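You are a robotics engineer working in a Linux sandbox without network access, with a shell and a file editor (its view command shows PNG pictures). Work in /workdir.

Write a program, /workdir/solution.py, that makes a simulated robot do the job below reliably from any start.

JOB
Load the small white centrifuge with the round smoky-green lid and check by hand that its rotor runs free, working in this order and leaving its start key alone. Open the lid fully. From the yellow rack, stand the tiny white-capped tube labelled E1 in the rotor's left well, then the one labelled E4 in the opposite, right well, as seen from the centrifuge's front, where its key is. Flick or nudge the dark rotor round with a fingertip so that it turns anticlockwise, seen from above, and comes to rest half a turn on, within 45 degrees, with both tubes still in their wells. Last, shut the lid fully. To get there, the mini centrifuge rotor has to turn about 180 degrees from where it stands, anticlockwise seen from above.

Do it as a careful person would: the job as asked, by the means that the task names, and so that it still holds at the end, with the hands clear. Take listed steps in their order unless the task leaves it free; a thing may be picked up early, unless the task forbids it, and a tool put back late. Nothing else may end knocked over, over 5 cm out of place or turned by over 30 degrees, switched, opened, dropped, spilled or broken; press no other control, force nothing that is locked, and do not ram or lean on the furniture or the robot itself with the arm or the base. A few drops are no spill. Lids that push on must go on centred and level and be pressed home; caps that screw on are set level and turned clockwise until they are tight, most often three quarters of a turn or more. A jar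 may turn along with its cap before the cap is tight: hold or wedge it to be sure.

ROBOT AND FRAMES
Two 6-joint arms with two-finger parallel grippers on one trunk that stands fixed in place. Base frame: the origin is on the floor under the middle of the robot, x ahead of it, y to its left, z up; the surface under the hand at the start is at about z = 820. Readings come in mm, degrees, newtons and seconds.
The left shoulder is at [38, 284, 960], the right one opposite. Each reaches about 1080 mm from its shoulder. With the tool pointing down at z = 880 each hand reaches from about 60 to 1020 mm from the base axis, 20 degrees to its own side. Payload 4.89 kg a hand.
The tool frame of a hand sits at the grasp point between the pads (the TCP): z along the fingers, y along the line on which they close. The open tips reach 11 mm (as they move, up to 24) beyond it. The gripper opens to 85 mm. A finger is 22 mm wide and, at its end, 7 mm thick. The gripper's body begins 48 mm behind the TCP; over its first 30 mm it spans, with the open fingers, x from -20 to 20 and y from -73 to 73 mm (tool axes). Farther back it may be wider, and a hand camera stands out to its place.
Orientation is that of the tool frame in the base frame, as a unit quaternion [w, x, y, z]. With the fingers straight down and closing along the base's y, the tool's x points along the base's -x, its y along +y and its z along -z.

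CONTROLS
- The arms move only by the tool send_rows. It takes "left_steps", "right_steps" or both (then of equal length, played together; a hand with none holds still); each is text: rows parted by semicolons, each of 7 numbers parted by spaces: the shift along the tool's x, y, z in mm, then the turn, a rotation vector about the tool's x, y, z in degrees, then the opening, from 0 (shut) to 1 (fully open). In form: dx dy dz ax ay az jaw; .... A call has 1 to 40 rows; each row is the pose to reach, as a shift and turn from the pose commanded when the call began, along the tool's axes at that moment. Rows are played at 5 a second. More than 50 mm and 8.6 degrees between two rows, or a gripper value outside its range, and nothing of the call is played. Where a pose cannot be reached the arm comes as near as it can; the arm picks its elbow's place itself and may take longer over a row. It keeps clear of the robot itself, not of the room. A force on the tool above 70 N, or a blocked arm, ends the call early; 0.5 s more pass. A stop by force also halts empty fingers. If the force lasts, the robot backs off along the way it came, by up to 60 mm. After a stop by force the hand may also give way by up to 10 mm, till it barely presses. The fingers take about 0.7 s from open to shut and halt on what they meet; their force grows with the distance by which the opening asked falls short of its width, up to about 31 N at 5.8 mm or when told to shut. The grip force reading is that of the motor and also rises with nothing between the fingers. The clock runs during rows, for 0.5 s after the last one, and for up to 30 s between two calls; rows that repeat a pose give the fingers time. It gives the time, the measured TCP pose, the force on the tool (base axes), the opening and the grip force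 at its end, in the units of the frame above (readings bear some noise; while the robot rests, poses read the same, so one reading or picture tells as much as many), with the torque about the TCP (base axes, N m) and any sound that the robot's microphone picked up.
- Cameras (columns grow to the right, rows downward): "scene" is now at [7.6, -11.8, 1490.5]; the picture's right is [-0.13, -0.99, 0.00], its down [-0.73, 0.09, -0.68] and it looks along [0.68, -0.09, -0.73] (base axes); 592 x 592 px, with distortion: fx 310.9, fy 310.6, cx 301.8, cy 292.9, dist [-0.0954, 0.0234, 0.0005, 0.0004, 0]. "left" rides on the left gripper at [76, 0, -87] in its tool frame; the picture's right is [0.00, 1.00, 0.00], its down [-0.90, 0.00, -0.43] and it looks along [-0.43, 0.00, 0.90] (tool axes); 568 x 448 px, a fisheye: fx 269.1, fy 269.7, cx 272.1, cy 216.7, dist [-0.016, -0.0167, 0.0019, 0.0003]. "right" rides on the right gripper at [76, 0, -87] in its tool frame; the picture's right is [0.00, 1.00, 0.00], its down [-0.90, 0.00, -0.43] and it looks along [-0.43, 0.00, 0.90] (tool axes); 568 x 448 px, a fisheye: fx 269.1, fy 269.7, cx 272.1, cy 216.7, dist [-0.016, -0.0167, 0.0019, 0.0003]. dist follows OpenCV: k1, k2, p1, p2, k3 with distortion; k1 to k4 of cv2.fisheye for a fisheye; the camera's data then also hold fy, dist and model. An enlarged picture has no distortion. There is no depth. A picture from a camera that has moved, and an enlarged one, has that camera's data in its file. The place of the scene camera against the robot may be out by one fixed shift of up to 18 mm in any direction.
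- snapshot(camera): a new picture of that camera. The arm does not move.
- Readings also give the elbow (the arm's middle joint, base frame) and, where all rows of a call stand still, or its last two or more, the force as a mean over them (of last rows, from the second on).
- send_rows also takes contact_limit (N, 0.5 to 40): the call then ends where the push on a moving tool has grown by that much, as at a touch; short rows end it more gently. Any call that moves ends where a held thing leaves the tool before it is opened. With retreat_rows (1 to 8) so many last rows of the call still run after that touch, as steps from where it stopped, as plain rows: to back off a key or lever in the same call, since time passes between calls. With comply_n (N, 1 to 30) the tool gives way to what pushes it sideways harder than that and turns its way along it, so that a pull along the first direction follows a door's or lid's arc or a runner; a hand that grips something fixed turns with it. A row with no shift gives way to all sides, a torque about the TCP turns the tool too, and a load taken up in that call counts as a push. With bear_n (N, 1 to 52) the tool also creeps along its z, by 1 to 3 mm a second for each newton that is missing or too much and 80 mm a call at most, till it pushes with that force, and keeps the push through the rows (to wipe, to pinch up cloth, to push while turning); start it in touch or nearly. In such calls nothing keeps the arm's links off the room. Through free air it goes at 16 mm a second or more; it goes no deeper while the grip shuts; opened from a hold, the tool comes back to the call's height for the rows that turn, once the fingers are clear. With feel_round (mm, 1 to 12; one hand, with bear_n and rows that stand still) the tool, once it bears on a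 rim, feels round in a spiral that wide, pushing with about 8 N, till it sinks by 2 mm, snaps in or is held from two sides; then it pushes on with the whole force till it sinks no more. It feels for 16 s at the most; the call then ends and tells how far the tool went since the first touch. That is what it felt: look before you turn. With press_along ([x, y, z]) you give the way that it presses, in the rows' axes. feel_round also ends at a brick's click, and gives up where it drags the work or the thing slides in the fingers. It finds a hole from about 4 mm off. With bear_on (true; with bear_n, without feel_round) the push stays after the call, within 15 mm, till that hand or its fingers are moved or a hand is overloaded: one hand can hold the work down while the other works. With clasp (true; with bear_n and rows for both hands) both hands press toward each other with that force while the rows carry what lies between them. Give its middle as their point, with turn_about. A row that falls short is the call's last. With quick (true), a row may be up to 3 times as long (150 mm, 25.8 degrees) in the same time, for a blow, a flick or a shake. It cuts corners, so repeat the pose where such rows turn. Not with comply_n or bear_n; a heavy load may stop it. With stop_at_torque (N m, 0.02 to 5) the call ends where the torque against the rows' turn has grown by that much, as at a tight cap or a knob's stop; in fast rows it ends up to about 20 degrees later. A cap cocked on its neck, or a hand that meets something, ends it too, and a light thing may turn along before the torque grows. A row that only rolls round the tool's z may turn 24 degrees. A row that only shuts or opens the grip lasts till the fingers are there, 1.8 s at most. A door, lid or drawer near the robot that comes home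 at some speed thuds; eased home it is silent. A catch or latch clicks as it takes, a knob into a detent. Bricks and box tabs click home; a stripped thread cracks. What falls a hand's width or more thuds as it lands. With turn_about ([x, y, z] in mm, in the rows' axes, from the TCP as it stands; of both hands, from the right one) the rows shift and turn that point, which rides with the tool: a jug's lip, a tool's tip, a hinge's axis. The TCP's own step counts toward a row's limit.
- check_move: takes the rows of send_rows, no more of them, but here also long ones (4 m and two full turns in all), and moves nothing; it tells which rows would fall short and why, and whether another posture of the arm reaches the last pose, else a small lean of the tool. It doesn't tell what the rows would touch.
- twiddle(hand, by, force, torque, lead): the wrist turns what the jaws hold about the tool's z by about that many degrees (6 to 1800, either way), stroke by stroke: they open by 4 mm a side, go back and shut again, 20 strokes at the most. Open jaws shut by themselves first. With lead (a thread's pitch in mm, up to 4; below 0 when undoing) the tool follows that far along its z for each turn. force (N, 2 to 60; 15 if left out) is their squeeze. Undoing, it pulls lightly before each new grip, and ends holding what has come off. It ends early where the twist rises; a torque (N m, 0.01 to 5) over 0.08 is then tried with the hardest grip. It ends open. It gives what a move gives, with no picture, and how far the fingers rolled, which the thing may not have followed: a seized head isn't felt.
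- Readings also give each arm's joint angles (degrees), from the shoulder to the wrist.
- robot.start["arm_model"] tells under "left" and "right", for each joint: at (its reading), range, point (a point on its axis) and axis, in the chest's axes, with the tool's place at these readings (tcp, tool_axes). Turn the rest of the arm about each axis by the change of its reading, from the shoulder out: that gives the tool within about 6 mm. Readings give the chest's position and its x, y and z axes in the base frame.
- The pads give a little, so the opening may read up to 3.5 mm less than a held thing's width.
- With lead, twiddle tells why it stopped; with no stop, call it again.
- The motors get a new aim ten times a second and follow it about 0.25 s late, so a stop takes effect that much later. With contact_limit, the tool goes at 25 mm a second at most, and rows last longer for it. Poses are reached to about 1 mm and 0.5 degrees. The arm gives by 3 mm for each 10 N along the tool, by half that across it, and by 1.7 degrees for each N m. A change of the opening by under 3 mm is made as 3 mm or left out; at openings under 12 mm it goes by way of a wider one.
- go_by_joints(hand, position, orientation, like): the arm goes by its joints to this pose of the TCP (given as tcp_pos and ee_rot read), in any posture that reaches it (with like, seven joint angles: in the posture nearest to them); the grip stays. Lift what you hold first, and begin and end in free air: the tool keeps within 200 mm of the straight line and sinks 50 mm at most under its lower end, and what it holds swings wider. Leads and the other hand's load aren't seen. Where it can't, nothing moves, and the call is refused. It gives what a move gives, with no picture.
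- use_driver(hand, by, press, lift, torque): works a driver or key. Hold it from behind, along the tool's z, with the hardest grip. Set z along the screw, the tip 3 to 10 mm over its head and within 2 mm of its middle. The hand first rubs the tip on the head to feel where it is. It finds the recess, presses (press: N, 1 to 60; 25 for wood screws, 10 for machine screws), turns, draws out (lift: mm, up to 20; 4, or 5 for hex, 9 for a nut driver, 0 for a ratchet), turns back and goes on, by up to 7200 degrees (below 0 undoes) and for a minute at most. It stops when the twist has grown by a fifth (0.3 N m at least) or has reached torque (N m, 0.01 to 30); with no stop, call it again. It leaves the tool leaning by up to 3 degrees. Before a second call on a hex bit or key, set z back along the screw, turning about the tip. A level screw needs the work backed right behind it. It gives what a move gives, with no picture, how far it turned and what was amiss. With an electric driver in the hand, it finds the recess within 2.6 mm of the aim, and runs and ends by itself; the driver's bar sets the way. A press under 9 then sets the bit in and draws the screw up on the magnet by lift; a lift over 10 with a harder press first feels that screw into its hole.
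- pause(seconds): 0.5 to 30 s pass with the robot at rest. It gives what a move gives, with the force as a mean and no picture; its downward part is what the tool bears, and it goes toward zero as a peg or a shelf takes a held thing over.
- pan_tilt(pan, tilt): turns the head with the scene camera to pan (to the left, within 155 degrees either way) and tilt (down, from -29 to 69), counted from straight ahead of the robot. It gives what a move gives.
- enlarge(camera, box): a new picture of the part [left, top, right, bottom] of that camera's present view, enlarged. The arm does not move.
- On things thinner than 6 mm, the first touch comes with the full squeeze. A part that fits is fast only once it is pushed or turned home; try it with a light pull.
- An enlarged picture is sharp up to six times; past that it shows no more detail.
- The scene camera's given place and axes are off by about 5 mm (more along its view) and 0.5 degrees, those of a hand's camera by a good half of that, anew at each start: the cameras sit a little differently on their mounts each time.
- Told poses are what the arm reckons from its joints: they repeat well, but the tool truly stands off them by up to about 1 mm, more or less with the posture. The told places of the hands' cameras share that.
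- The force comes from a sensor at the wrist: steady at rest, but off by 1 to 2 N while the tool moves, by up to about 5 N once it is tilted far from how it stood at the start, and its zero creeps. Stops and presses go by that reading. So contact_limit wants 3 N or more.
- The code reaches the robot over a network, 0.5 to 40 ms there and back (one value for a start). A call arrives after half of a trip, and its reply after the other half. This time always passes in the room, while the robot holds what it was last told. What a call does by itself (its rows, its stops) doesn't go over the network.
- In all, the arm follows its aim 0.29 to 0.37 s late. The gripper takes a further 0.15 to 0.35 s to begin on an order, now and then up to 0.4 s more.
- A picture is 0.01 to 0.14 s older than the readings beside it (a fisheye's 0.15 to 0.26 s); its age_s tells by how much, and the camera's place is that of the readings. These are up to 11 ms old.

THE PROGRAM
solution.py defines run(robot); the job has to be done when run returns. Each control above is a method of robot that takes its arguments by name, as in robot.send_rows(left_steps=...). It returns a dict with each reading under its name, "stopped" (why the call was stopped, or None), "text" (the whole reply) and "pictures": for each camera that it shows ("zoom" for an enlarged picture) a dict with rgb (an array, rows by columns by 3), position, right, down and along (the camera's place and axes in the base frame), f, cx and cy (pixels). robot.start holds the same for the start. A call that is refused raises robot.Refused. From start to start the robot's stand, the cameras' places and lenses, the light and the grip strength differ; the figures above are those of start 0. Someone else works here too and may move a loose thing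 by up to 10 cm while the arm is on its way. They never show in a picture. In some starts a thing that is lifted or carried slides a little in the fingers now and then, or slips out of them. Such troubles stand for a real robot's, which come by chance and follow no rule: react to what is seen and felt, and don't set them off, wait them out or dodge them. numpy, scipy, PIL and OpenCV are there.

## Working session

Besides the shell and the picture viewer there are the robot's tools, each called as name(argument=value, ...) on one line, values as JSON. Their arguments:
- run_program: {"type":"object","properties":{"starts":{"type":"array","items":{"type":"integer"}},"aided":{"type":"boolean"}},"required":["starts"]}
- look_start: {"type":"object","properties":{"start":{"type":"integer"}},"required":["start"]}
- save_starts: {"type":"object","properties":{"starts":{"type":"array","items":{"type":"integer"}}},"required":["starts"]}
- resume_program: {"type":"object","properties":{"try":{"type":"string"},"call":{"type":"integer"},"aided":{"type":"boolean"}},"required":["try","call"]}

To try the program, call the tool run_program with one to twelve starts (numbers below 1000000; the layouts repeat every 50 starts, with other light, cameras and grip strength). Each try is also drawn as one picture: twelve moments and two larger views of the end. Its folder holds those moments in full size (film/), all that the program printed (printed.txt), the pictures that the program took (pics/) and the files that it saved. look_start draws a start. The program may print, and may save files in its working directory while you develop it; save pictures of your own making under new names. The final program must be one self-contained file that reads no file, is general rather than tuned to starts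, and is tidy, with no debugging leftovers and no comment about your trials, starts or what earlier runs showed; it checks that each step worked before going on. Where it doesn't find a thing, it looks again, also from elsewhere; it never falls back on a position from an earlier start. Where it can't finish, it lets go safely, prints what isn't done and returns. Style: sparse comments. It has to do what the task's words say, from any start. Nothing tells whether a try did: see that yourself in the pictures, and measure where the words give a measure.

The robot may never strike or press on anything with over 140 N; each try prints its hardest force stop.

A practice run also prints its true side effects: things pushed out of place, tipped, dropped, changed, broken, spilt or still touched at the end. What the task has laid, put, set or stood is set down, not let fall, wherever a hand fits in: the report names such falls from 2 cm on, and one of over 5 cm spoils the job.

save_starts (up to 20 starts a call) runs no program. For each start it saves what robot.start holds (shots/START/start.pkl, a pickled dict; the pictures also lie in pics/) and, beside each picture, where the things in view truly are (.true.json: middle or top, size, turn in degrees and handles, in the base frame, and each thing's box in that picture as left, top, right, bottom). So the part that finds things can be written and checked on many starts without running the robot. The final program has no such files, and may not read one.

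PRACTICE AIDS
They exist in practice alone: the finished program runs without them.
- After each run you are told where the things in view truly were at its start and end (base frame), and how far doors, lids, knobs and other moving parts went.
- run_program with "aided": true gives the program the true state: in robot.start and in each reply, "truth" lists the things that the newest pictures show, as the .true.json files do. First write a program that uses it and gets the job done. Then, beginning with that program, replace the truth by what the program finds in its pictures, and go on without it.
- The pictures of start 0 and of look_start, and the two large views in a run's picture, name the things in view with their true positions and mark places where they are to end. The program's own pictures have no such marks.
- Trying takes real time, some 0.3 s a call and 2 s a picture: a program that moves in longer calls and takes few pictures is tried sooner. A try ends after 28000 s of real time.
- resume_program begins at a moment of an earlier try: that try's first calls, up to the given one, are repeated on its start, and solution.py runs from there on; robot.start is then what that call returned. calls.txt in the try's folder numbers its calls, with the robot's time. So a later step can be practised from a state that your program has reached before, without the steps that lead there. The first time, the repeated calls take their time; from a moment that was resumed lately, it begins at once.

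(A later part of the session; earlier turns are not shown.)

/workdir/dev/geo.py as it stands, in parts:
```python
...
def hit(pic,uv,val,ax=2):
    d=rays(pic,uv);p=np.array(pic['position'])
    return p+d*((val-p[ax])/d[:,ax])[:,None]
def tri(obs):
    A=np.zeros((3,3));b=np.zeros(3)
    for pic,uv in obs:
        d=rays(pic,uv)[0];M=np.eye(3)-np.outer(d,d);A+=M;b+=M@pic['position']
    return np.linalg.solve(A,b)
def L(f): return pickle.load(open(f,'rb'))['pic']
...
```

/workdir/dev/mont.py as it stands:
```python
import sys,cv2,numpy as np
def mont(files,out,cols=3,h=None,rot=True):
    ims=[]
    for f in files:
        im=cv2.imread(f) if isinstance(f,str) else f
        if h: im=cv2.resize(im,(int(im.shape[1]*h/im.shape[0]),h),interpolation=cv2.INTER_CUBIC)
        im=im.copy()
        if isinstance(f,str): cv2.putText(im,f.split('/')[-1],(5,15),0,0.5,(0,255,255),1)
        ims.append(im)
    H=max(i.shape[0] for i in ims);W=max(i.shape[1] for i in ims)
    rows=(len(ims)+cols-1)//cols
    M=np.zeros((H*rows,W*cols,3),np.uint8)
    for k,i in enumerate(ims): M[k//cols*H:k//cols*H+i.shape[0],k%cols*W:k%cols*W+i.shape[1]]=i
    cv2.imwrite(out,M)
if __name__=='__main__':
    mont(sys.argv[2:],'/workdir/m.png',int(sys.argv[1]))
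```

View /workdir/m.png

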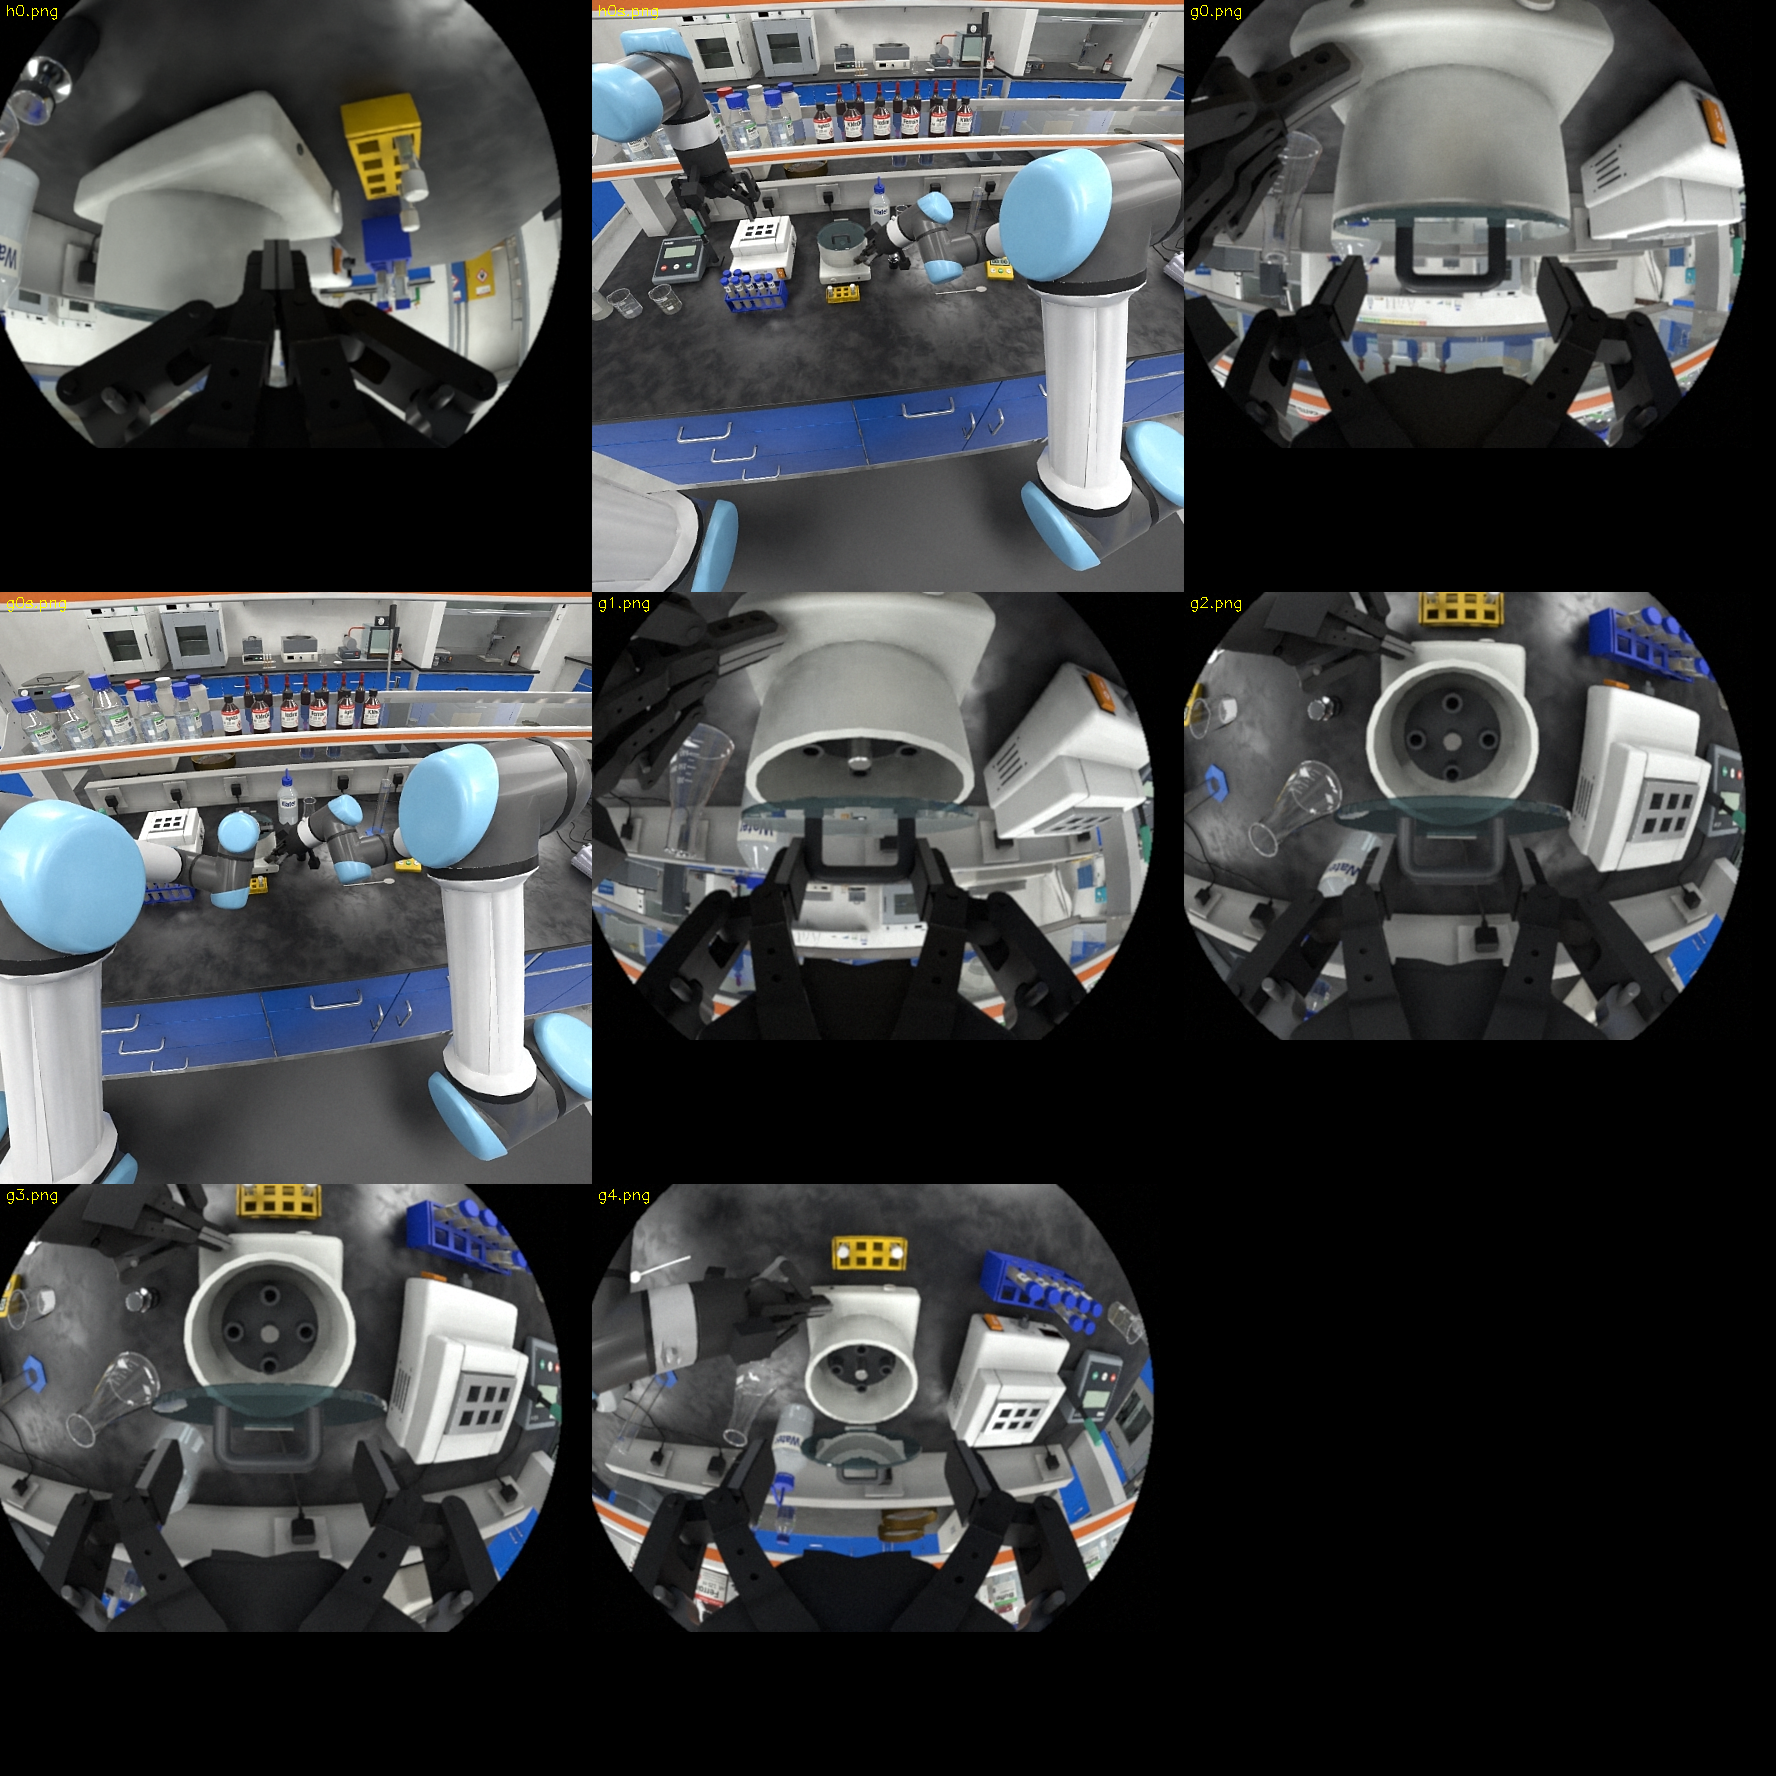

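```bash
cd /workdir/dev; tail -8 ../runs/006_start0/calls.txt; cat > lib.py <<'EOF'
import numpy as np, cv2, pickle, time
from scipy.spatial.transform import Rotation as Rot

DOWN = np.array([[-1., 0, 0], [0, 1, 0], [0, 0, -1]])
def rot(axis, deg):
    a = np.asarray(axis, float)
    return Rot.from_rotvec(a / np.linalg.norm(a) * np.radians(deg)).as_matrix()
X, Y, Z = np.eye(3)
np.set_printoptions(precision=2, suppress=True, linewidth=200)

class Arm:
    def __init__(s, robot, hand, r=None):
        s.robot, s.hand = robot, hand
        s.read(r or robot.start)
        s.sync()
        s.jaw = min(1.0, s.opening / 85)
    def sync(s):
        s.cp, s.cR = s.p.copy(), s.R.copy()
    def read(s, r):
        h = s.hand
        s.r = r
        s.p = np.array(r[h + '_tcp_pos'], float)
        w, x, y, z = r[h + '_ee_rot']
        s.R = Rot.from_quat([x, y, z, w]).as_matrix()
        s.f = np.array(r[h + '_ft_force'], float)
        s.opening = r[h + '_opening']
        return r
    def rows(s, poses, **kw):
        out = []
        for p, R, j in poses:
            d = s.cR.T @ (np.asarray(p) - s.cp)
            a = np.degrees(Rot.from_matrix(s.cR.T @ R).as_rotvec())
            out.append(' '.join('%.3f' % v for v in [*d, *a, j]))
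        s.jaw = poses[-1][2]
        r = s.read(s.robot.send_rows(**{s.hand + '_steps': '; '.join(out)}, **kw))
        s.cp, s.cR = np.array(poses[-1][0], float), poses[-1][1]
        print(s.hand[0], len(out), 'want', np.round(poses[-1][0], 1), 'err', s.p - s.cp, 'ang', np.degrees(Rot.from_matrix(s.R @ s.cR.T).as_rotvec()), 'f', s.f, r.get(s.hand + '_mean force'), 'open', s.opening, r[s.hand + '_finger_force'], 'stop', r['stopped'], 't', r['time_s'], [l for l in r['text'].split('\n') if not l.startswith(('left', 'right', 'chest', 'head', 'time', 'stopped'))])
        if r['stopped'] or 'bear_n' in kw: s.sync()
        return r
    def path(s, p0, R0, p, R, jaw, step, turn):
        rv = Rot.from_matrix(R0.T @ R).as_rotvec()
        n = int(max(1, np.ceil(np.linalg.norm(p - p0) / step), np.ceil(np.degrees(np.linalg.norm(rv)) / turn)))
        return [(p0 + (p - p0) * k / n, R0 @ Rot.from_rotvec(rv * k / n).as_matrix(), jaw) for k in range(1, n + 1)]
    def go(s, p=None, R=None, jaw=None, step=30, turn=7, hold=1, **kw):
        p = s.cp if p is None else np.asarray(p, float)
        R = s.cR if R is None else R
        jaw = s.jaw if jaw is None else jaw
        poses = s.path(s.cp, s.cR, p, R, jaw, step, turn)
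        poses += poses[-1:] * hold
        for i in range(0, len(poses), 40):
            r = s.rows(poses[i:i + 40], **kw)
            if r['stopped']: break
        return r
    def save(s, name, r, cam=None):
        pic = r['pictures'][cam or s.hand]
        s.t = r
        pickle.dump(dict(pic=pic, p=s.p, R=s.R, truth=r.get('truth')), open(name + '.pkl', 'wb'))
        cv2.imwrite(name + '.png', pic['rgb'][..., ::-1])
        return pic
    def snap(s, name, cam=None):
        return s.save(name, s.robot.snapshot(camera=cam or s.hand), cam)
    def zoom(s, name, box, cam=None):
        return s.save(name, s.robot.enlarge(camera=cam or s.hand, box=[int(b) for b in box]), 'zoom')

def project(pic, P):
    P = np.atleast_2d(np.asarray(P, float)) - pic['position']
    c = np.stack([P @ pic['right'], P @ pic['down'], P @ pic['along']], -1)
    model = pic.get('model')
    if model == 'fisheye':
        r = np.hypot(c[..., 0], c[..., 1]) + 1e-9
        t = np.arctan2(r, c[..., 2])
        k = pic['dist']
        td = t * (1 + k[0] * t**2 + k[1] * t**4 + k[2] * t**6 + k[3] * t**8)
        x, y = c[..., 0] * td / r, c[..., 1] * td / r
    else:
        x, y = c[..., 0] / c[..., 2], c[..., 1] / c[..., 2]
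        if model == 'radial':
            k1, k2, p1, p2, k3 = pic['dist']
            r2 = x * x + y * y
            g = 1 + k1 * r2 + k2 * r2**2 + k3 * r2**3
            x, y = x * g + 2 * p1 * x * y + p2 * (r2 + 2 * x * x), y * g + p1 * (r2 + 2 * y * y) + 2 * p2 * x * y
    return np.stack([pic['f'] * x + pic['cx'], pic.get('fy', pic['f']) * y + pic['cy']], -1)

def box_at(pic, P, half):
    u, v = project(pic, P)[0]
    return [u - half, v - half, u + half, v + half]
def truth(r, name):
    return [t for t in r.get('truth') or [] if t['name'] == name]
def show(r, keys=('micro', 'centri')):
    for t in r.get('truth') or []:
        if any(k in t['name'] for k in keys):
            print('   T', t['name'], {k: v for k, v in t.items() if k in ('centre', 'top', 'now', 'yaw', 'tilt', 'foot_top_z', 'pivot')})
def pitch(d):
    return rot(Y, -d) @ DOWN
def aim(az, tilt):
    return rot(Z, az) @ pitch(tilt)
EOF
cat > e4.py <<'EOF'
def run(robot):
    r = robot.pause(seconds=0.5)
    a = Arm(robot, 'left', r); o = Arm(robot, 'right', r)
    o.go(o.p + [0, 0, 30]); o.go(o.cp + [-100, -200, 100])
    H = np.array([845., 50, 932])
    R = pitch(75)
    def at(t, rad=135):
        return H + rot(Y, t) @ np.array([-rad, 0, 0]) - 24 * R[:, 2] - 3 * X
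    a.go(at(45) - 40 * X, R, jaw=0)
    a.go(at(45), R)
    pic = a.snap('p0'); show(a.t, ['lid'])
    t0 = 45
    for t1 in (55, 70, 85, 95, 98, 99, 100, 101, 102):
        ts = list(np.linspace(t0, t1, int(np.ceil((t1 - t0) / 3)) + 1)[1:]) + [t1] * 3
        a.rows([(at(t), R, 0) for t in ts]); t0 = t1
        if t1 in (70, 98, 100, 102):
            a.snap('p%d' % t1); show(a.t, ['lid'])
    a.go(a.cp - 60 * X)
    a.go([700, 50, 1030], DOWN, jaw=1)
    pic = a.snap('r0'); show(a.t)
    C = np.array([767, 50, 872.])
    a.zoom('r0z', box_at(pic, C, 70))
    a.go([790, 50, 975], DOWN)
    pic = a.snap('r1')
    a.zoom('r1z', box_at(pic, C, 90))
    a.go([745, 50, 960], DOWN)
    pic = a.snap('r2')
    a.zoom('r2z', box_at(pic, C, 90))
    for d in ([1,0,0],[1,0,0],[-1,0,0],[-1,0,0],[0,.5,0],[0,.5,0],[0,-.5,0],[0,-.5,0],[0,0,-1],[0,0,-1],[0,0,1],[0,0,0],[0,0,0]):
        a.go(a.cp + d)
    a.go([600, 50, 1000], DOWN, jaw=0)
    o.go([600, -200, 1000], aim(90, 75), jaw=1)
    pic = o.snap('prof_x')
    o.zoom('prof_xz', box_at(pic, [600, 50, 1040], 90))
    a.go(None, aim(90, 0))
    o.zoom('prof_yz', box_at(pic, [600, 50, 1040], 90))
    a.go(None, DOWN)
EOF
cat lib.py e4.py > ../solution.py
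```

```text
30 44.7 s send_rows
31 44.7 s snapshot
32 46.8 s send_rows
33 50.3 s pause
34 50.4 s snapshot
35 51.6 s send_rows
36 53.7 s send_rows
37 53.7 s snapshot
```

resume_program(try="runs/006_start0", call=36, aided=true)

```text
start 0: the program ran to its end; ended at 111 s after 49 calls; force stops 0; side effects: none; picture: runs/007_start0/film.png
truly, at the start (base frame, mm): mini centrifuge lid middle [761.0, 50.0, 935.0], turned to -0.0 degrees (shut 0.0, open 100.0); micro tube middle [610.0, 91.0, 849.0], turned -84.0 degrees; micro tube middle [610.0, 29.0, 849.0], turned -104.0 degrees; sample tube middle [616.0, 242.0, 879.0], turned -100.0 degrees; sample tube middle [616.0, 271.0, 879.0], turned -92.0 degrees; sample tube middle [616.0, 300.0, 879.0], turned -75.0 degrees; sample tube middle [616.0, 329.0, 879.0], turned -74.0 degrees; sample tube middle [645.0, 329.0, 879.0], turned -102.0 degrees; sample tube middle [616.0, 358.0, 879.0], turned -115.0 degrees; sample tube middle [645.0, 358.0, 879.0], turned -101.0 degrees; block heater power switch middle [694.0, 236.0, 866.0], turned to -7.0 degrees (shut -7.0, open 7.0); tube rack middle [630.0, 300.0, 847.0], turned -90.0 degrees; block heater setpoint dial middle [691.0, 292.0, 862.0], turned to 0.0 degrees (shut 0.0, open 270.0); micro tube rack middle [620.0, 60.0, 831.0], turned -90.0 degrees; lab bottle middle [950.0, 191.0, 1206.0], turned -71.0 degrees; lab bottle middle [949.0, 290.0, 1206.0], turned -89.0 degrees
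truly, at the end (base frame, mm): mini centrifuge lid middle [862.0, 50.0, 1012.0], turned to 99.9 degrees (shut 0.0, open 100.0); micro tube middle [610.0, 91.0, 849.0], turned -84.0 degrees; mini centrifuge left well top [767.0, 85.0, 872.0], turned -90.0 degrees; micro tube middle [610.0, 29.0, 849.0], turned -104.0 degrees; mini centrifuge right well top [767.0, 17.0, 872.0], turned -90.0 degrees; mini centrifuge rotor middle [767.0, 51.0, 876.0], turned to 0.4 degrees (shut 0.0, open 360.0); micro tube rack middle [620.0, 60.0, 831.0], turned -90.0 degrees; mini centrifuge start key middle [665.0, 87.0, 847.0], slid to -0.0 (shut 0.0, open 2.0); lab spoon middle [595.0, -282.0, 822.0], turned -90.0 degrees; beaker middle [700.0, -300.0, 857.0], turned -90.0 degrees; test weight middle [730.0, -100.0, 843.0], turned 180.0 degrees; mini centrifuge middle [759.0, 51.0, 874.0], turned -91.0 degrees; sample tube middle [616.0, 242.0, 879.0], turned -100.0 degrees; block heater power switch middle [694.0, 236.0, 866.0], turned to -7.0 degrees (shut -7.0, open 7.0); sample tube middle [616.0, 271.0, 879.0], turned -92.0 degrees; conical flask middle [840.0, -140.0, 890.0], turned -90.0 degrees
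truly, parts that move: mini centrifuge lid turns from 0 (shut) to 100 (open) degrees: -0 at the start, -0 to 100 on the way, 99.9 at the end; block heater power switch turns from -7 (shut) to 7 (open) degrees: -7 at the start, -7 to -7 on the way, -7 at the end; block heater setpoint dial turns from 0 (shut) to 270 (open) degrees: 0 at the start, 0 to 0 on the way, 0 at the end; middle island cupboard left drawer slides from 0 (shut) to 390 (open) mm: 0 at the start, 0 to 0 on the way, 0 at the end; lab timer add key slides from 0 (shut) to 2 (open) mm: -0 at the start, -0 to -0 on the way, -0 at the end; lab timer start key slides from 0 (shut) to 2 (open) mm: -0 at the start, -0 to -0 on the way, -0 at the end; lab timer clear key slides from 0 (shut) to 2 (open) mm: -0 at the start, -0 to -0 on the way, -0 at the end; mini centrifuge rotor turns from 0 (shut) to 360 (open) degrees: 0.4 at the start, 0.4 to 0.4 on the way, 0.4 at the end
20.0, 842.0]}
l 5 want [790.  50. 975.] err [ 0.3 -0.7  0.2] ang [-0.11  0.    0.34] f [-0.3  0.2 -0.2] None open 85.1 0.0 stop None t 85.0 []
l 3 want [745.  50. 960.] err [ 0.  -0.8  0.2] ang [-0.23 -0.11  0.34] f [0.1 0.  0.1] None open 85.1 0.1 stop None t 86.4 []
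l 2 want [746.  50. 960.] err [-0.1 -0.7  0.2] ang [-0.23  0.    0.34] f [0.  0.2 0.1] None open 85.1 0.0 stop None t 87.5 []
l 2 want [747.  50. 960.] err [-0.1 -0.9  0.2] ang [-0.23  0.    0.34] f [-0.1  0.1  0.2] None open 85.1 0.0 stop None t 88.6 []
l 2 want [746.  50. 960.] err [ 0.  -0.8  0.2] ang [-0.23 -0.11  0.34] f [-0.3  0.   0.4] None open 85.1 0.1 stop None t 89.6 []
l 2 want [745.  50. 960.] err [ 0.  -0.6  0.1] ang [-0.23 -0.11  0.34] f [ 0.  -0.3  0.3] None open 85.1 0.0 stop None t 90.7 []
l 2 want [745.   50.5 960. ] err [ 0.  -1.1  0. ] ang [-0.23  0.    0.34] f [0.2 0.1 0.4] None open 85.1 0.0 stop None t 91.7 []
l 2 want [745.  51. 960.] err [ 0.1 -0.6  0. ] ang [-0.23 -0.11  0.34] f [ 0.1 -0.1  0.3] None open 85.1 0.0 stop None t 92.7 []
l 2 want [745.   50.5 960. ] err [ 0.  -0.1 -0.1] ang [-0.23  0.    0.34] f [0.  0.1 0.2] None open 85.1 0.0 stop None t 93.8 []
l 2 want [745.  50. 960.] err [-0.2 -0.8  0. ] ang [-0.23  0.    0.34] f [-0.3  0.3  0. ] None open 85.1 0.1 stop None t 94.8 []
l 2 want [745.  50. 959.] err [ 0.  -0.7  0.1] ang [-0.23 -0.11  0.34] f [-0.2  0.4  0.4] None open 85.1 0.1 stop None t 95.8 []
l 2 want [745.  50. 958.] err [-0.2 -0.7  0. ] ang [-0.23 -0.11  0.34] f [0.1 0.4 0.4] None open 85.1 0.2 stop None t 96.9 []
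l 2 want [745.  50. 959.] err [ 0.  -0.9  0. ] ang [-0.23  0.    0.34] f [0.  0.4 0.3] None open 85.1 0.1 stop None t 97.9 []
l 2 want [745.  50. 959.] err [ 0.  -0.9  0. ] ang [-0.23 -0.11  0.34] f [0.1 0.2 0.1] [0.0, 0.35, 0.18] open 85.1 0.1 stop None t 99.0 []
l 2 want [745.  50. 959.] err [ 0.  -0.9  0. ] ang [-0.23 -0.11  0.34] f [-0.1  0.4  0.2] [-0.02, 0.35, 0.17] open 85.1 0.0 stop None t 100.0 []
l 7 want [ 600.   50. 1000.] err [ 0.4 -0.6  0.4] ang [-0.34  0.    0.23] f [ 0.1  0.1 -0.1] None open 0.0 24.8 stop None t 102.0 []
r 7 want [ 600. -200. 1000.] err [  2.1   5.9 -14.9] ang [-0.51  0.33 -0.16] f [-7.5  3.  -2.1] None open 85.1 0.0 stop None t 104.1 []
l 14 want [ 600.   50. 1000.] err [ 0.6 -0.7  0.2] ang [-0.08 -0.24  0.16] f [-0.6  0.3  0.2] None open 0.0 24.5 stop None t 107.6 []
l 14 want [ 600.   50. 1000.] err [ 0.6 -0.8  0.5] ang [-0.34  0.11  0.23] f [ 0.2  0.3 -0.2] None open 0.0 24.7 stop None t 111.1 []
```

```bash
cd /workdir/runs/007_start0; head -32 printed.txt | cut -c1-220; python3 ../../dev/mont.py 3 p0.png p100.png r0z.png r1.png r1z.png r2z.png prof_x.png prof_xz.png prof_yz.png
```

```text
r 2 want [671.4  -5.7 919.2] err [  1.9   5.5 -17.2] ang [-0.41  0.52 -0.18] f [-5.   1.9 -0.9] None open 0.0 22.9 stop None t 55.8 []
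r 10 want [ 571.4 -205.7 1019.2] err [  2.    6.6 -14.7] ang [-0.3   0.54 -0.08] f [-5.1  2.2 -1.1] None open 0.0 22.8 stop None t 58.4 []
l 9 want [ 683.4   50.  1033.7] err [ 0.74 -0.6  -0.47] ang [-0.21 -0.05  0.27] f [-1.8  1.9 -0.1] None open 0.0 23.3 stop None t 61.7 []
l 3 want [ 723.4   50.  1033.7] err [-0.06 -0.2   0.23] ang [-0.28 -0.05  0.36] f [-2.5  1.6  0.3] None open 0.0 23.7 stop None t 62.9 []
   T mini centrifuge lid {'centre': [797.0, 50.0, 999.0], 'pivot': [845.0, 50.0, 932.0], 'now': 52.7}
l 7 want [ 741.4   50.  1048.8] err [ 0.22 -0.5   0.  ] ang [-0.21 -0.05  0.27] f [-1.9  1.7 -0.2] [-2.07, 1.69, -0.24] open 0.0 23.7 stop None t 65.0 []
l 8 want [ 772.6   50.  1065.1] err [ 0.55  0.   -0.17] ang [-0.21 -0.05  0.27] f [-2.3  1.8 -0.2] [-2.2, 1.69, -0.12] open 0.0 23.2 stop None t 67.3 []
   T mini centrifuge lid {'centre': [823.0, 50.0, 1011.0], 'pivot': [845.0, 50.0, 932.0], 'now': 72.3}
l 8 want [ 807.1   50.  1072.7] err [ 0.05 -0.1   0.2 ] ang [-0.21 -0.05  0.27] f [-2.   1.7  0. ] [-2.24, 1.46, -0.04] open 0.0 23.7 stop None t 69.6 []
l 7 want [ 830.6   50.  1072.7] err [0.22 0.   0.5 ] ang [-0.21 -0.05  0.27] f [-2.3  2.1  0. ] [-2.3, 1.92, 0.1] open 0.0 23.3 stop None t 71.6 []
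l 4 want [ 837.6   50.  1071.9] err [0.09 0.   0.4 ] ang [-0.28 -0.05  0.36] f [-2.5  1.4  0.1] [-2.38, 1.44, 0.13] open 0.0 24.0 stop None t 73.0 []
   T mini centrifuge lid {'centre': [859.0, 50.0, 1013.0], 'pivot': [845.0, 50.0, 932.0], 'now': 98.1}
l 4 want [ 839.9   50.  1071.5] err [-0.24 -0.3  -0.35] ang [-0.21 -0.05  0.27] f [-2.3  1.7  0.1] [-2.29, 1.62, 0.25] open 0.0 23.6 stop None t 74.5 []
l 4 want [ 842.3   50.  1071.2] err [-0.26  0.5   0.24] ang [-0.21 -0.05  0.27] f [-2.2  1.5  0.1] [-2.23, 1.51, 0.1] open 0.0 23.8 stop None t 76.0 []
   T mini centrifuge lid {'centre': [861.0, 50.0, 1012.0], 'pivot': [845.0, 50.0, 932.0], 'now': 99.8}
l 4 want [ 844.6   50.  1070.7] err [-1.08  0.4   0.67] ang [-0.28 -0.05  0.36] f [-6.   3.   0.7] [-5.86, 2.81, 0.87] open 0.0 21.2 stop None t 77.5 []
l 4 want [ 846.9   50.  1070.3] err [-1.49  0.    1.14] ang [-0.28 -0.05  0.36] f [-6.2  2.8  1.4] [-5.96, 2.93, 1.33] open 0.0 21.1 stop None t 78.9 []
   T mini centrifuge lid {'centre': [864.0, 50.0, 1012.0], 'pivot': [846.0, 50.0, 932.0], 'now': 100.0}
l 3 want [ 786.9   50.  1070.3] err [-0.09  0.2   0.24] ang [-0.21 -0.05  0.27] f [-1.6  1.6  0.2] None open 0.0 24.0 stop None t 80.2 []
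l 12 want [ 700.   50. 1030.] err [-0.7 -0.8  0.4] ang [-0.23 -0.    0.34] f [0.  0.  0.4] None open 85.1 0.1 stop None t 83.3 []
   T mini centrifuge lid {'centre': [862.0, 50.0, 1012.0], 'pivot': [845.0, 50.0, 932.0], 'now': 99.9}
   T micro tube {'centre': [610.0, 91.0, 849.0], 'yaw': -84.0, 'tilt': 0, 'foot_top_z': [824.0, 875.0]}
   T mini centrifuge left well {'top': [767.0, 85.0, 872.0], 'yaw': -90.0}
   T micro tube {'centre': [610.0, 29.0, 849.0], 'yaw': -104.0, 'tilt': 0, 'foot_top_z': [824.0, 875.0]}
   T mini centrifuge right well {'top': [767.0, 17.0, 872.0], 'yaw': -90.0}
   T mini centrifuge rotor {'centre': [767.0, 51.0, 876.0], 'pivot': [767.0, 51.0, 870.0], 'now': 0.4}
   T mini centrifuge {'centre': [759.0, 51.0, 874.0], 'yaw': -91.0, 'tilt': 0, 'foot_top_z': [820.0, 928.0]}
   T mini centrifuge start key {'centre': [665.0, 87.0, 847.0], 'now': -0.0}
   T micro tube rack {'centre': [620.0, 60.0, 831.0], 'yaw': -90.0, 'tilt': 0, 'foot_top_z': [820.0, 842.0]}
l 5 want [790.  50. 975.] err [ 0.3 -0.7  0.2] ang [-0.11  0.    0.34] f [-0.3  0.2 -0.2] None open 85.1 0.0 stop None t 85.0 []
l 3 want [745.  50. 960.] err [ 0.  -0.8  0.2] ang [-0.23 -0.11  0.34] f [0.1 0.  0.1] None open 85.1 0.1 stop None t 86.4 []
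l 2 want [746.  50. 960.] err [-0.1 -0.7  0.2] ang [-0.23  0.    0.34] f [0.  0.2 0.1] None open 85.1 0.0 stop None t 87.5 []
```

View /workdir/m.png

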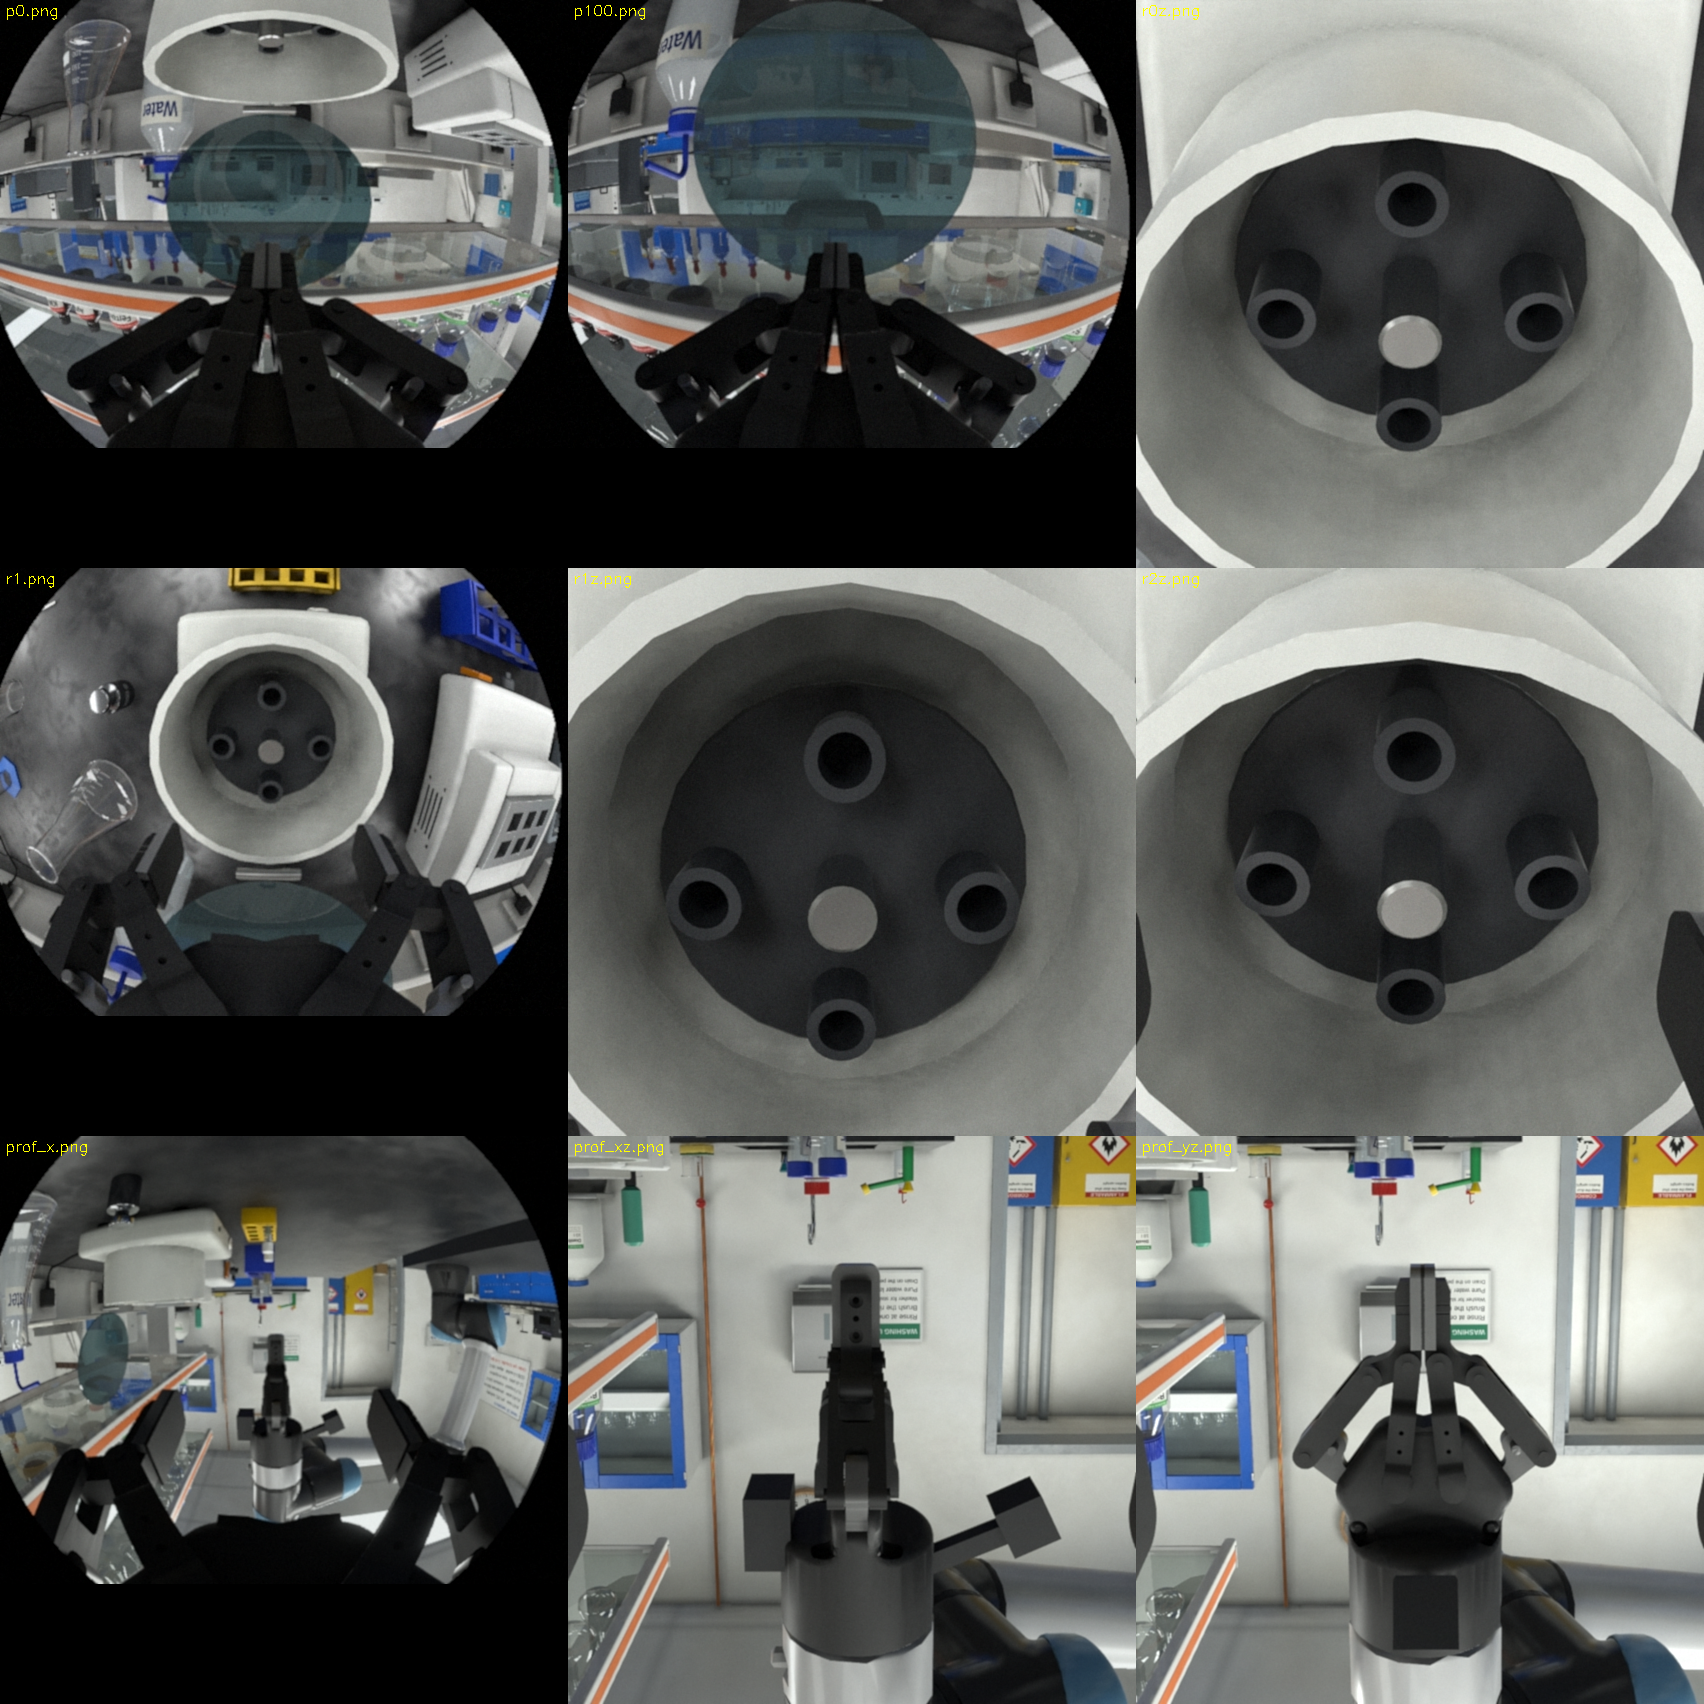

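```bash
cd /workdir/dev; python3 -c "
from geo import *
d='../runs/007_start0/'
a,b,c=L(d+'r0z.pkl'),L(d+'r1z.pkl'),L(d+'r2z.pkl')
pts={'front':[(275.5,204),(276.5,190),(278,187)],'right':[(145,320),(136,334),(136,316)],'left':[(403,321),(414,338),(417,319)],'back':[(272.5,424),(273,461),(274.5,428)],'hub':[(274,341),(275,350),(276,341)]}
for k,v in pts.items():
    P=tri(list(zip((a,b,c),v)));print(k,P,[project(p,P)[0]-u for p,u in zip((a,b,c),v)])
print('ring',hit(b,[(236,190),(250,190),(304,190),(318,190)],894))
print('hub',hit(b,[(240,350),(310,350)],900))
for z in (870,872,874): print('disc',hit(b,[(92,290),(458,290),(275,114),(275,474)],z))
print('rim',hit(b,[(281,15),(281,39)],928))
r=L(d+'r1.pkl');print('rim',hit(r,[(150,180),(159,180),(383,180),(393,180),(270,288),(270,296)],928))
x=pickle.load(open(d+'prof_xz.pkl','rb'));y=L(d+'prof_yz.pkl');x=x['pic']
T=np.array([600.6,49.3,1000.2])
print('x prof');print(hit(x,[(265,130),(310,130),(260,215),(316,215),(252,255),(325,255),(247,350),(331,350),(215,410),(365,410),(176,340),(176,434),(420,360),(461,342),(492,400),(446,421),(205,515)],49.3,1)-T)
print('y prof');print(hit(y,[(274,128),(298,128),(262,142),(311,142),(260,205),(313,205),(235,222),(337,222),(158,320),(420,320)],49.3,1)-T)
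"

```

```text
front [734.16  48.06 891.39] [array([ 1.81, -1.08]), array([-1.09, -0.29]), array([-0.95,  1.41])]
right [767.67  14.27 891.83] [array([ 1.92, -1.83]), array([-1.11,  0.4 ]), array([-1.05,  1.48])]
left [768.11  81.56 891.33] [array([ 1.86, -0.48]), array([-1.26, -0.47]), array([-0.79,  0.98])]
back [802.9   47.51 889.82] [array([ 1.53, -0.97]), array([-1.  ,  0.15]), array([-0.64,  0.82])]
hub [768.48  47.9  900.41] [array([ 1.72, -0.79]), array([-1.3,  0. ]), array([-0.62,  0.8 ])]
ring [[733.97  39.45 894.  ]
 [733.94  42.52 894.  ]
 [733.87  54.35 894.  ]
 [733.85  57.42 894.  ]]
hub [[768.67  40.08 900.  ]
 [768.55  56.33 900.  ]]
disc [[762.4   -0.59 870.  ]
 [761.71  96.5  870.  ]
 [719.38  47.78 870.  ]
 [817.42  48.27 870.  ]]
disc [[761.89  -0.08 872.  ]
 [761.21  96.   872.  ]
 [719.32  47.79 872.  ]
 [816.34  48.28 872.  ]]
disc [[761.39   0.44 874.  ]
 [760.71  95.51 874.  ]
 [719.27  47.8  874.  ]
 [815.27  48.28 874.  ]]
rim [[703.29  49.   928.  ]
 [706.64  49.03 928.  ]]
rim [[756.03 -20.2  928.  ]
 [756.24 -14.41 928.  ]
 [755.38 110.3  928.  ]
 [755.07 116.64 928.  ]
 [830.04  47.82 928.  ]
 [837.23  47.83 928.  ]]
x prof
[[   8.22    0.    -27.82]
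 [ -12.67    0.    -27.77]
 [  10.81    0.     12.57]
 [ -15.7     0.     12.62]
 [  14.77    0.     32.14]
 [ -20.12    0.     32.2 ]
 [  17.63    0.     80.15]
 [ -23.45    0.     80.2 ]
 [  33.82    0.    111.61]
 [ -40.61    0.    111.69]
 [  52.23    0.     74.94]
 [  53.52    0.    124.44]
 [ -67.08    0.     85.44]
 [ -86.79    0.     76.17]
 [-103.29    0.    106.46]
 [ -80.96    0.    117.6 ]
 [  39.9     0.    169.  ]]
y prof
[[  3.8    0.   -28.84]
 [ -7.34   0.   -28.81]
 [  9.42   0.   -22.31]
 [-13.4    0.   -22.25]
 [ 10.55   0.     7.66]
 [-14.5    0.     7.71]
 [ 22.47   0.    15.87]
 [-25.93   0.    15.97]
 [ 60.49   0.    64.61]
 [-66.74   0.    64.81]]
```

```bash
cd /workdir/dev; sed -n '50,62p' ../runs/007_start0/calls.txt; tail -3 ../runs/007_start0/calls.txt; python3 -c "
from geo import *
d='../runs/004_start0/'
f=L(d+'front_z.pkl');rz=L(d+'rack_z.pkl')
print(f['position'])
print(hit(f,[(400,330),(454,330),(427,308),(427,362),(403,290),(447,290),(425,272),(396,170),(434,170),(415,160),(427,370)],607,0))
print(hit(rz,[(132,194),(176,194),(231,208),(283,208),(314,208),(366,208),(400,208),(452,208),(468,194),(230,254),(230,283),(232,323),(232,337),(108,190),(489,190)],842))
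print(hit(rz,[(121,297),(181,297),(151,324),(418,297),(480,297),(449,324)],875))
cv2.imwrite('../m.png',np.hstack([cv2.resize(f['rgb'][120:400,320:520,::-1],None,fx=3.2,fy=3.2,interpolation=cv2.INTER_CUBIC),cv2.resize(rz['rgb'][120:400,90:500,::-1],None,fx=3.2,fy=3.2,interpolation=cv2.INTER_CUBIC)]))
"

```

```text
50 74.5 s send_rows
51 76.0 s send_rows
52 76.0 s snapshot
53 77.5 s send_rows
54 78.9 s send_rows
55 79.0 s snapshot
56 80.2 s send_rows
57 83.3 s send_rows
58 83.3 s snapshot
59 83.4 s enlarge
60 85.0 s send_rows
61 85.1 s snapshot
62 85.1 s enlarge
83 107.6 s send_rows
84 107.7 s enlarge
85 111.1 s send_rows
[425.3  58.6 908.1]
[[607.    88.12 864.77]
 [607.   101.12 864.68]
 [607.    94.94 859.26]
 [607.    94.17 872.49]
 [607.    89.32 854.74]
 [607.   100.11 854.66]
 [607.    94.98 850.07]
 [607.    89.05 822.39]
 [607.    98.9  822.32]
 [607.    94.13 819.49]
 [607.    94.06 874.39]]
[[596.36  21.96 842.  ]
 [596.37  32.74 842.  ]
 [600.12  46.09 842.  ]
 [600.14  58.95 842.  ]
 [600.15  66.61 842.  ]
 [600.16  79.46 842.  ]
 [600.17  87.86 842.  ]
 [600.19 100.72 842.  ]
 [596.45 104.3  842.  ]
 [612.88  45.42 842.  ]
 [621.31  45.14 842.  ]
 [633.47  45.27 842.  ]
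 [637.88  45.12 842.  ]
 [595.29  16.19 842.  ]
 [595.4  109.33 842.  ]]
[[606.25  24.76 875.  ]
 [606.27  37.48 875.  ]
 [612.98  30.6  875.  ]
 [606.33  87.7  875.  ]
 [606.34 100.85 875.  ]
 [613.06  94.88 875.  ]]
```

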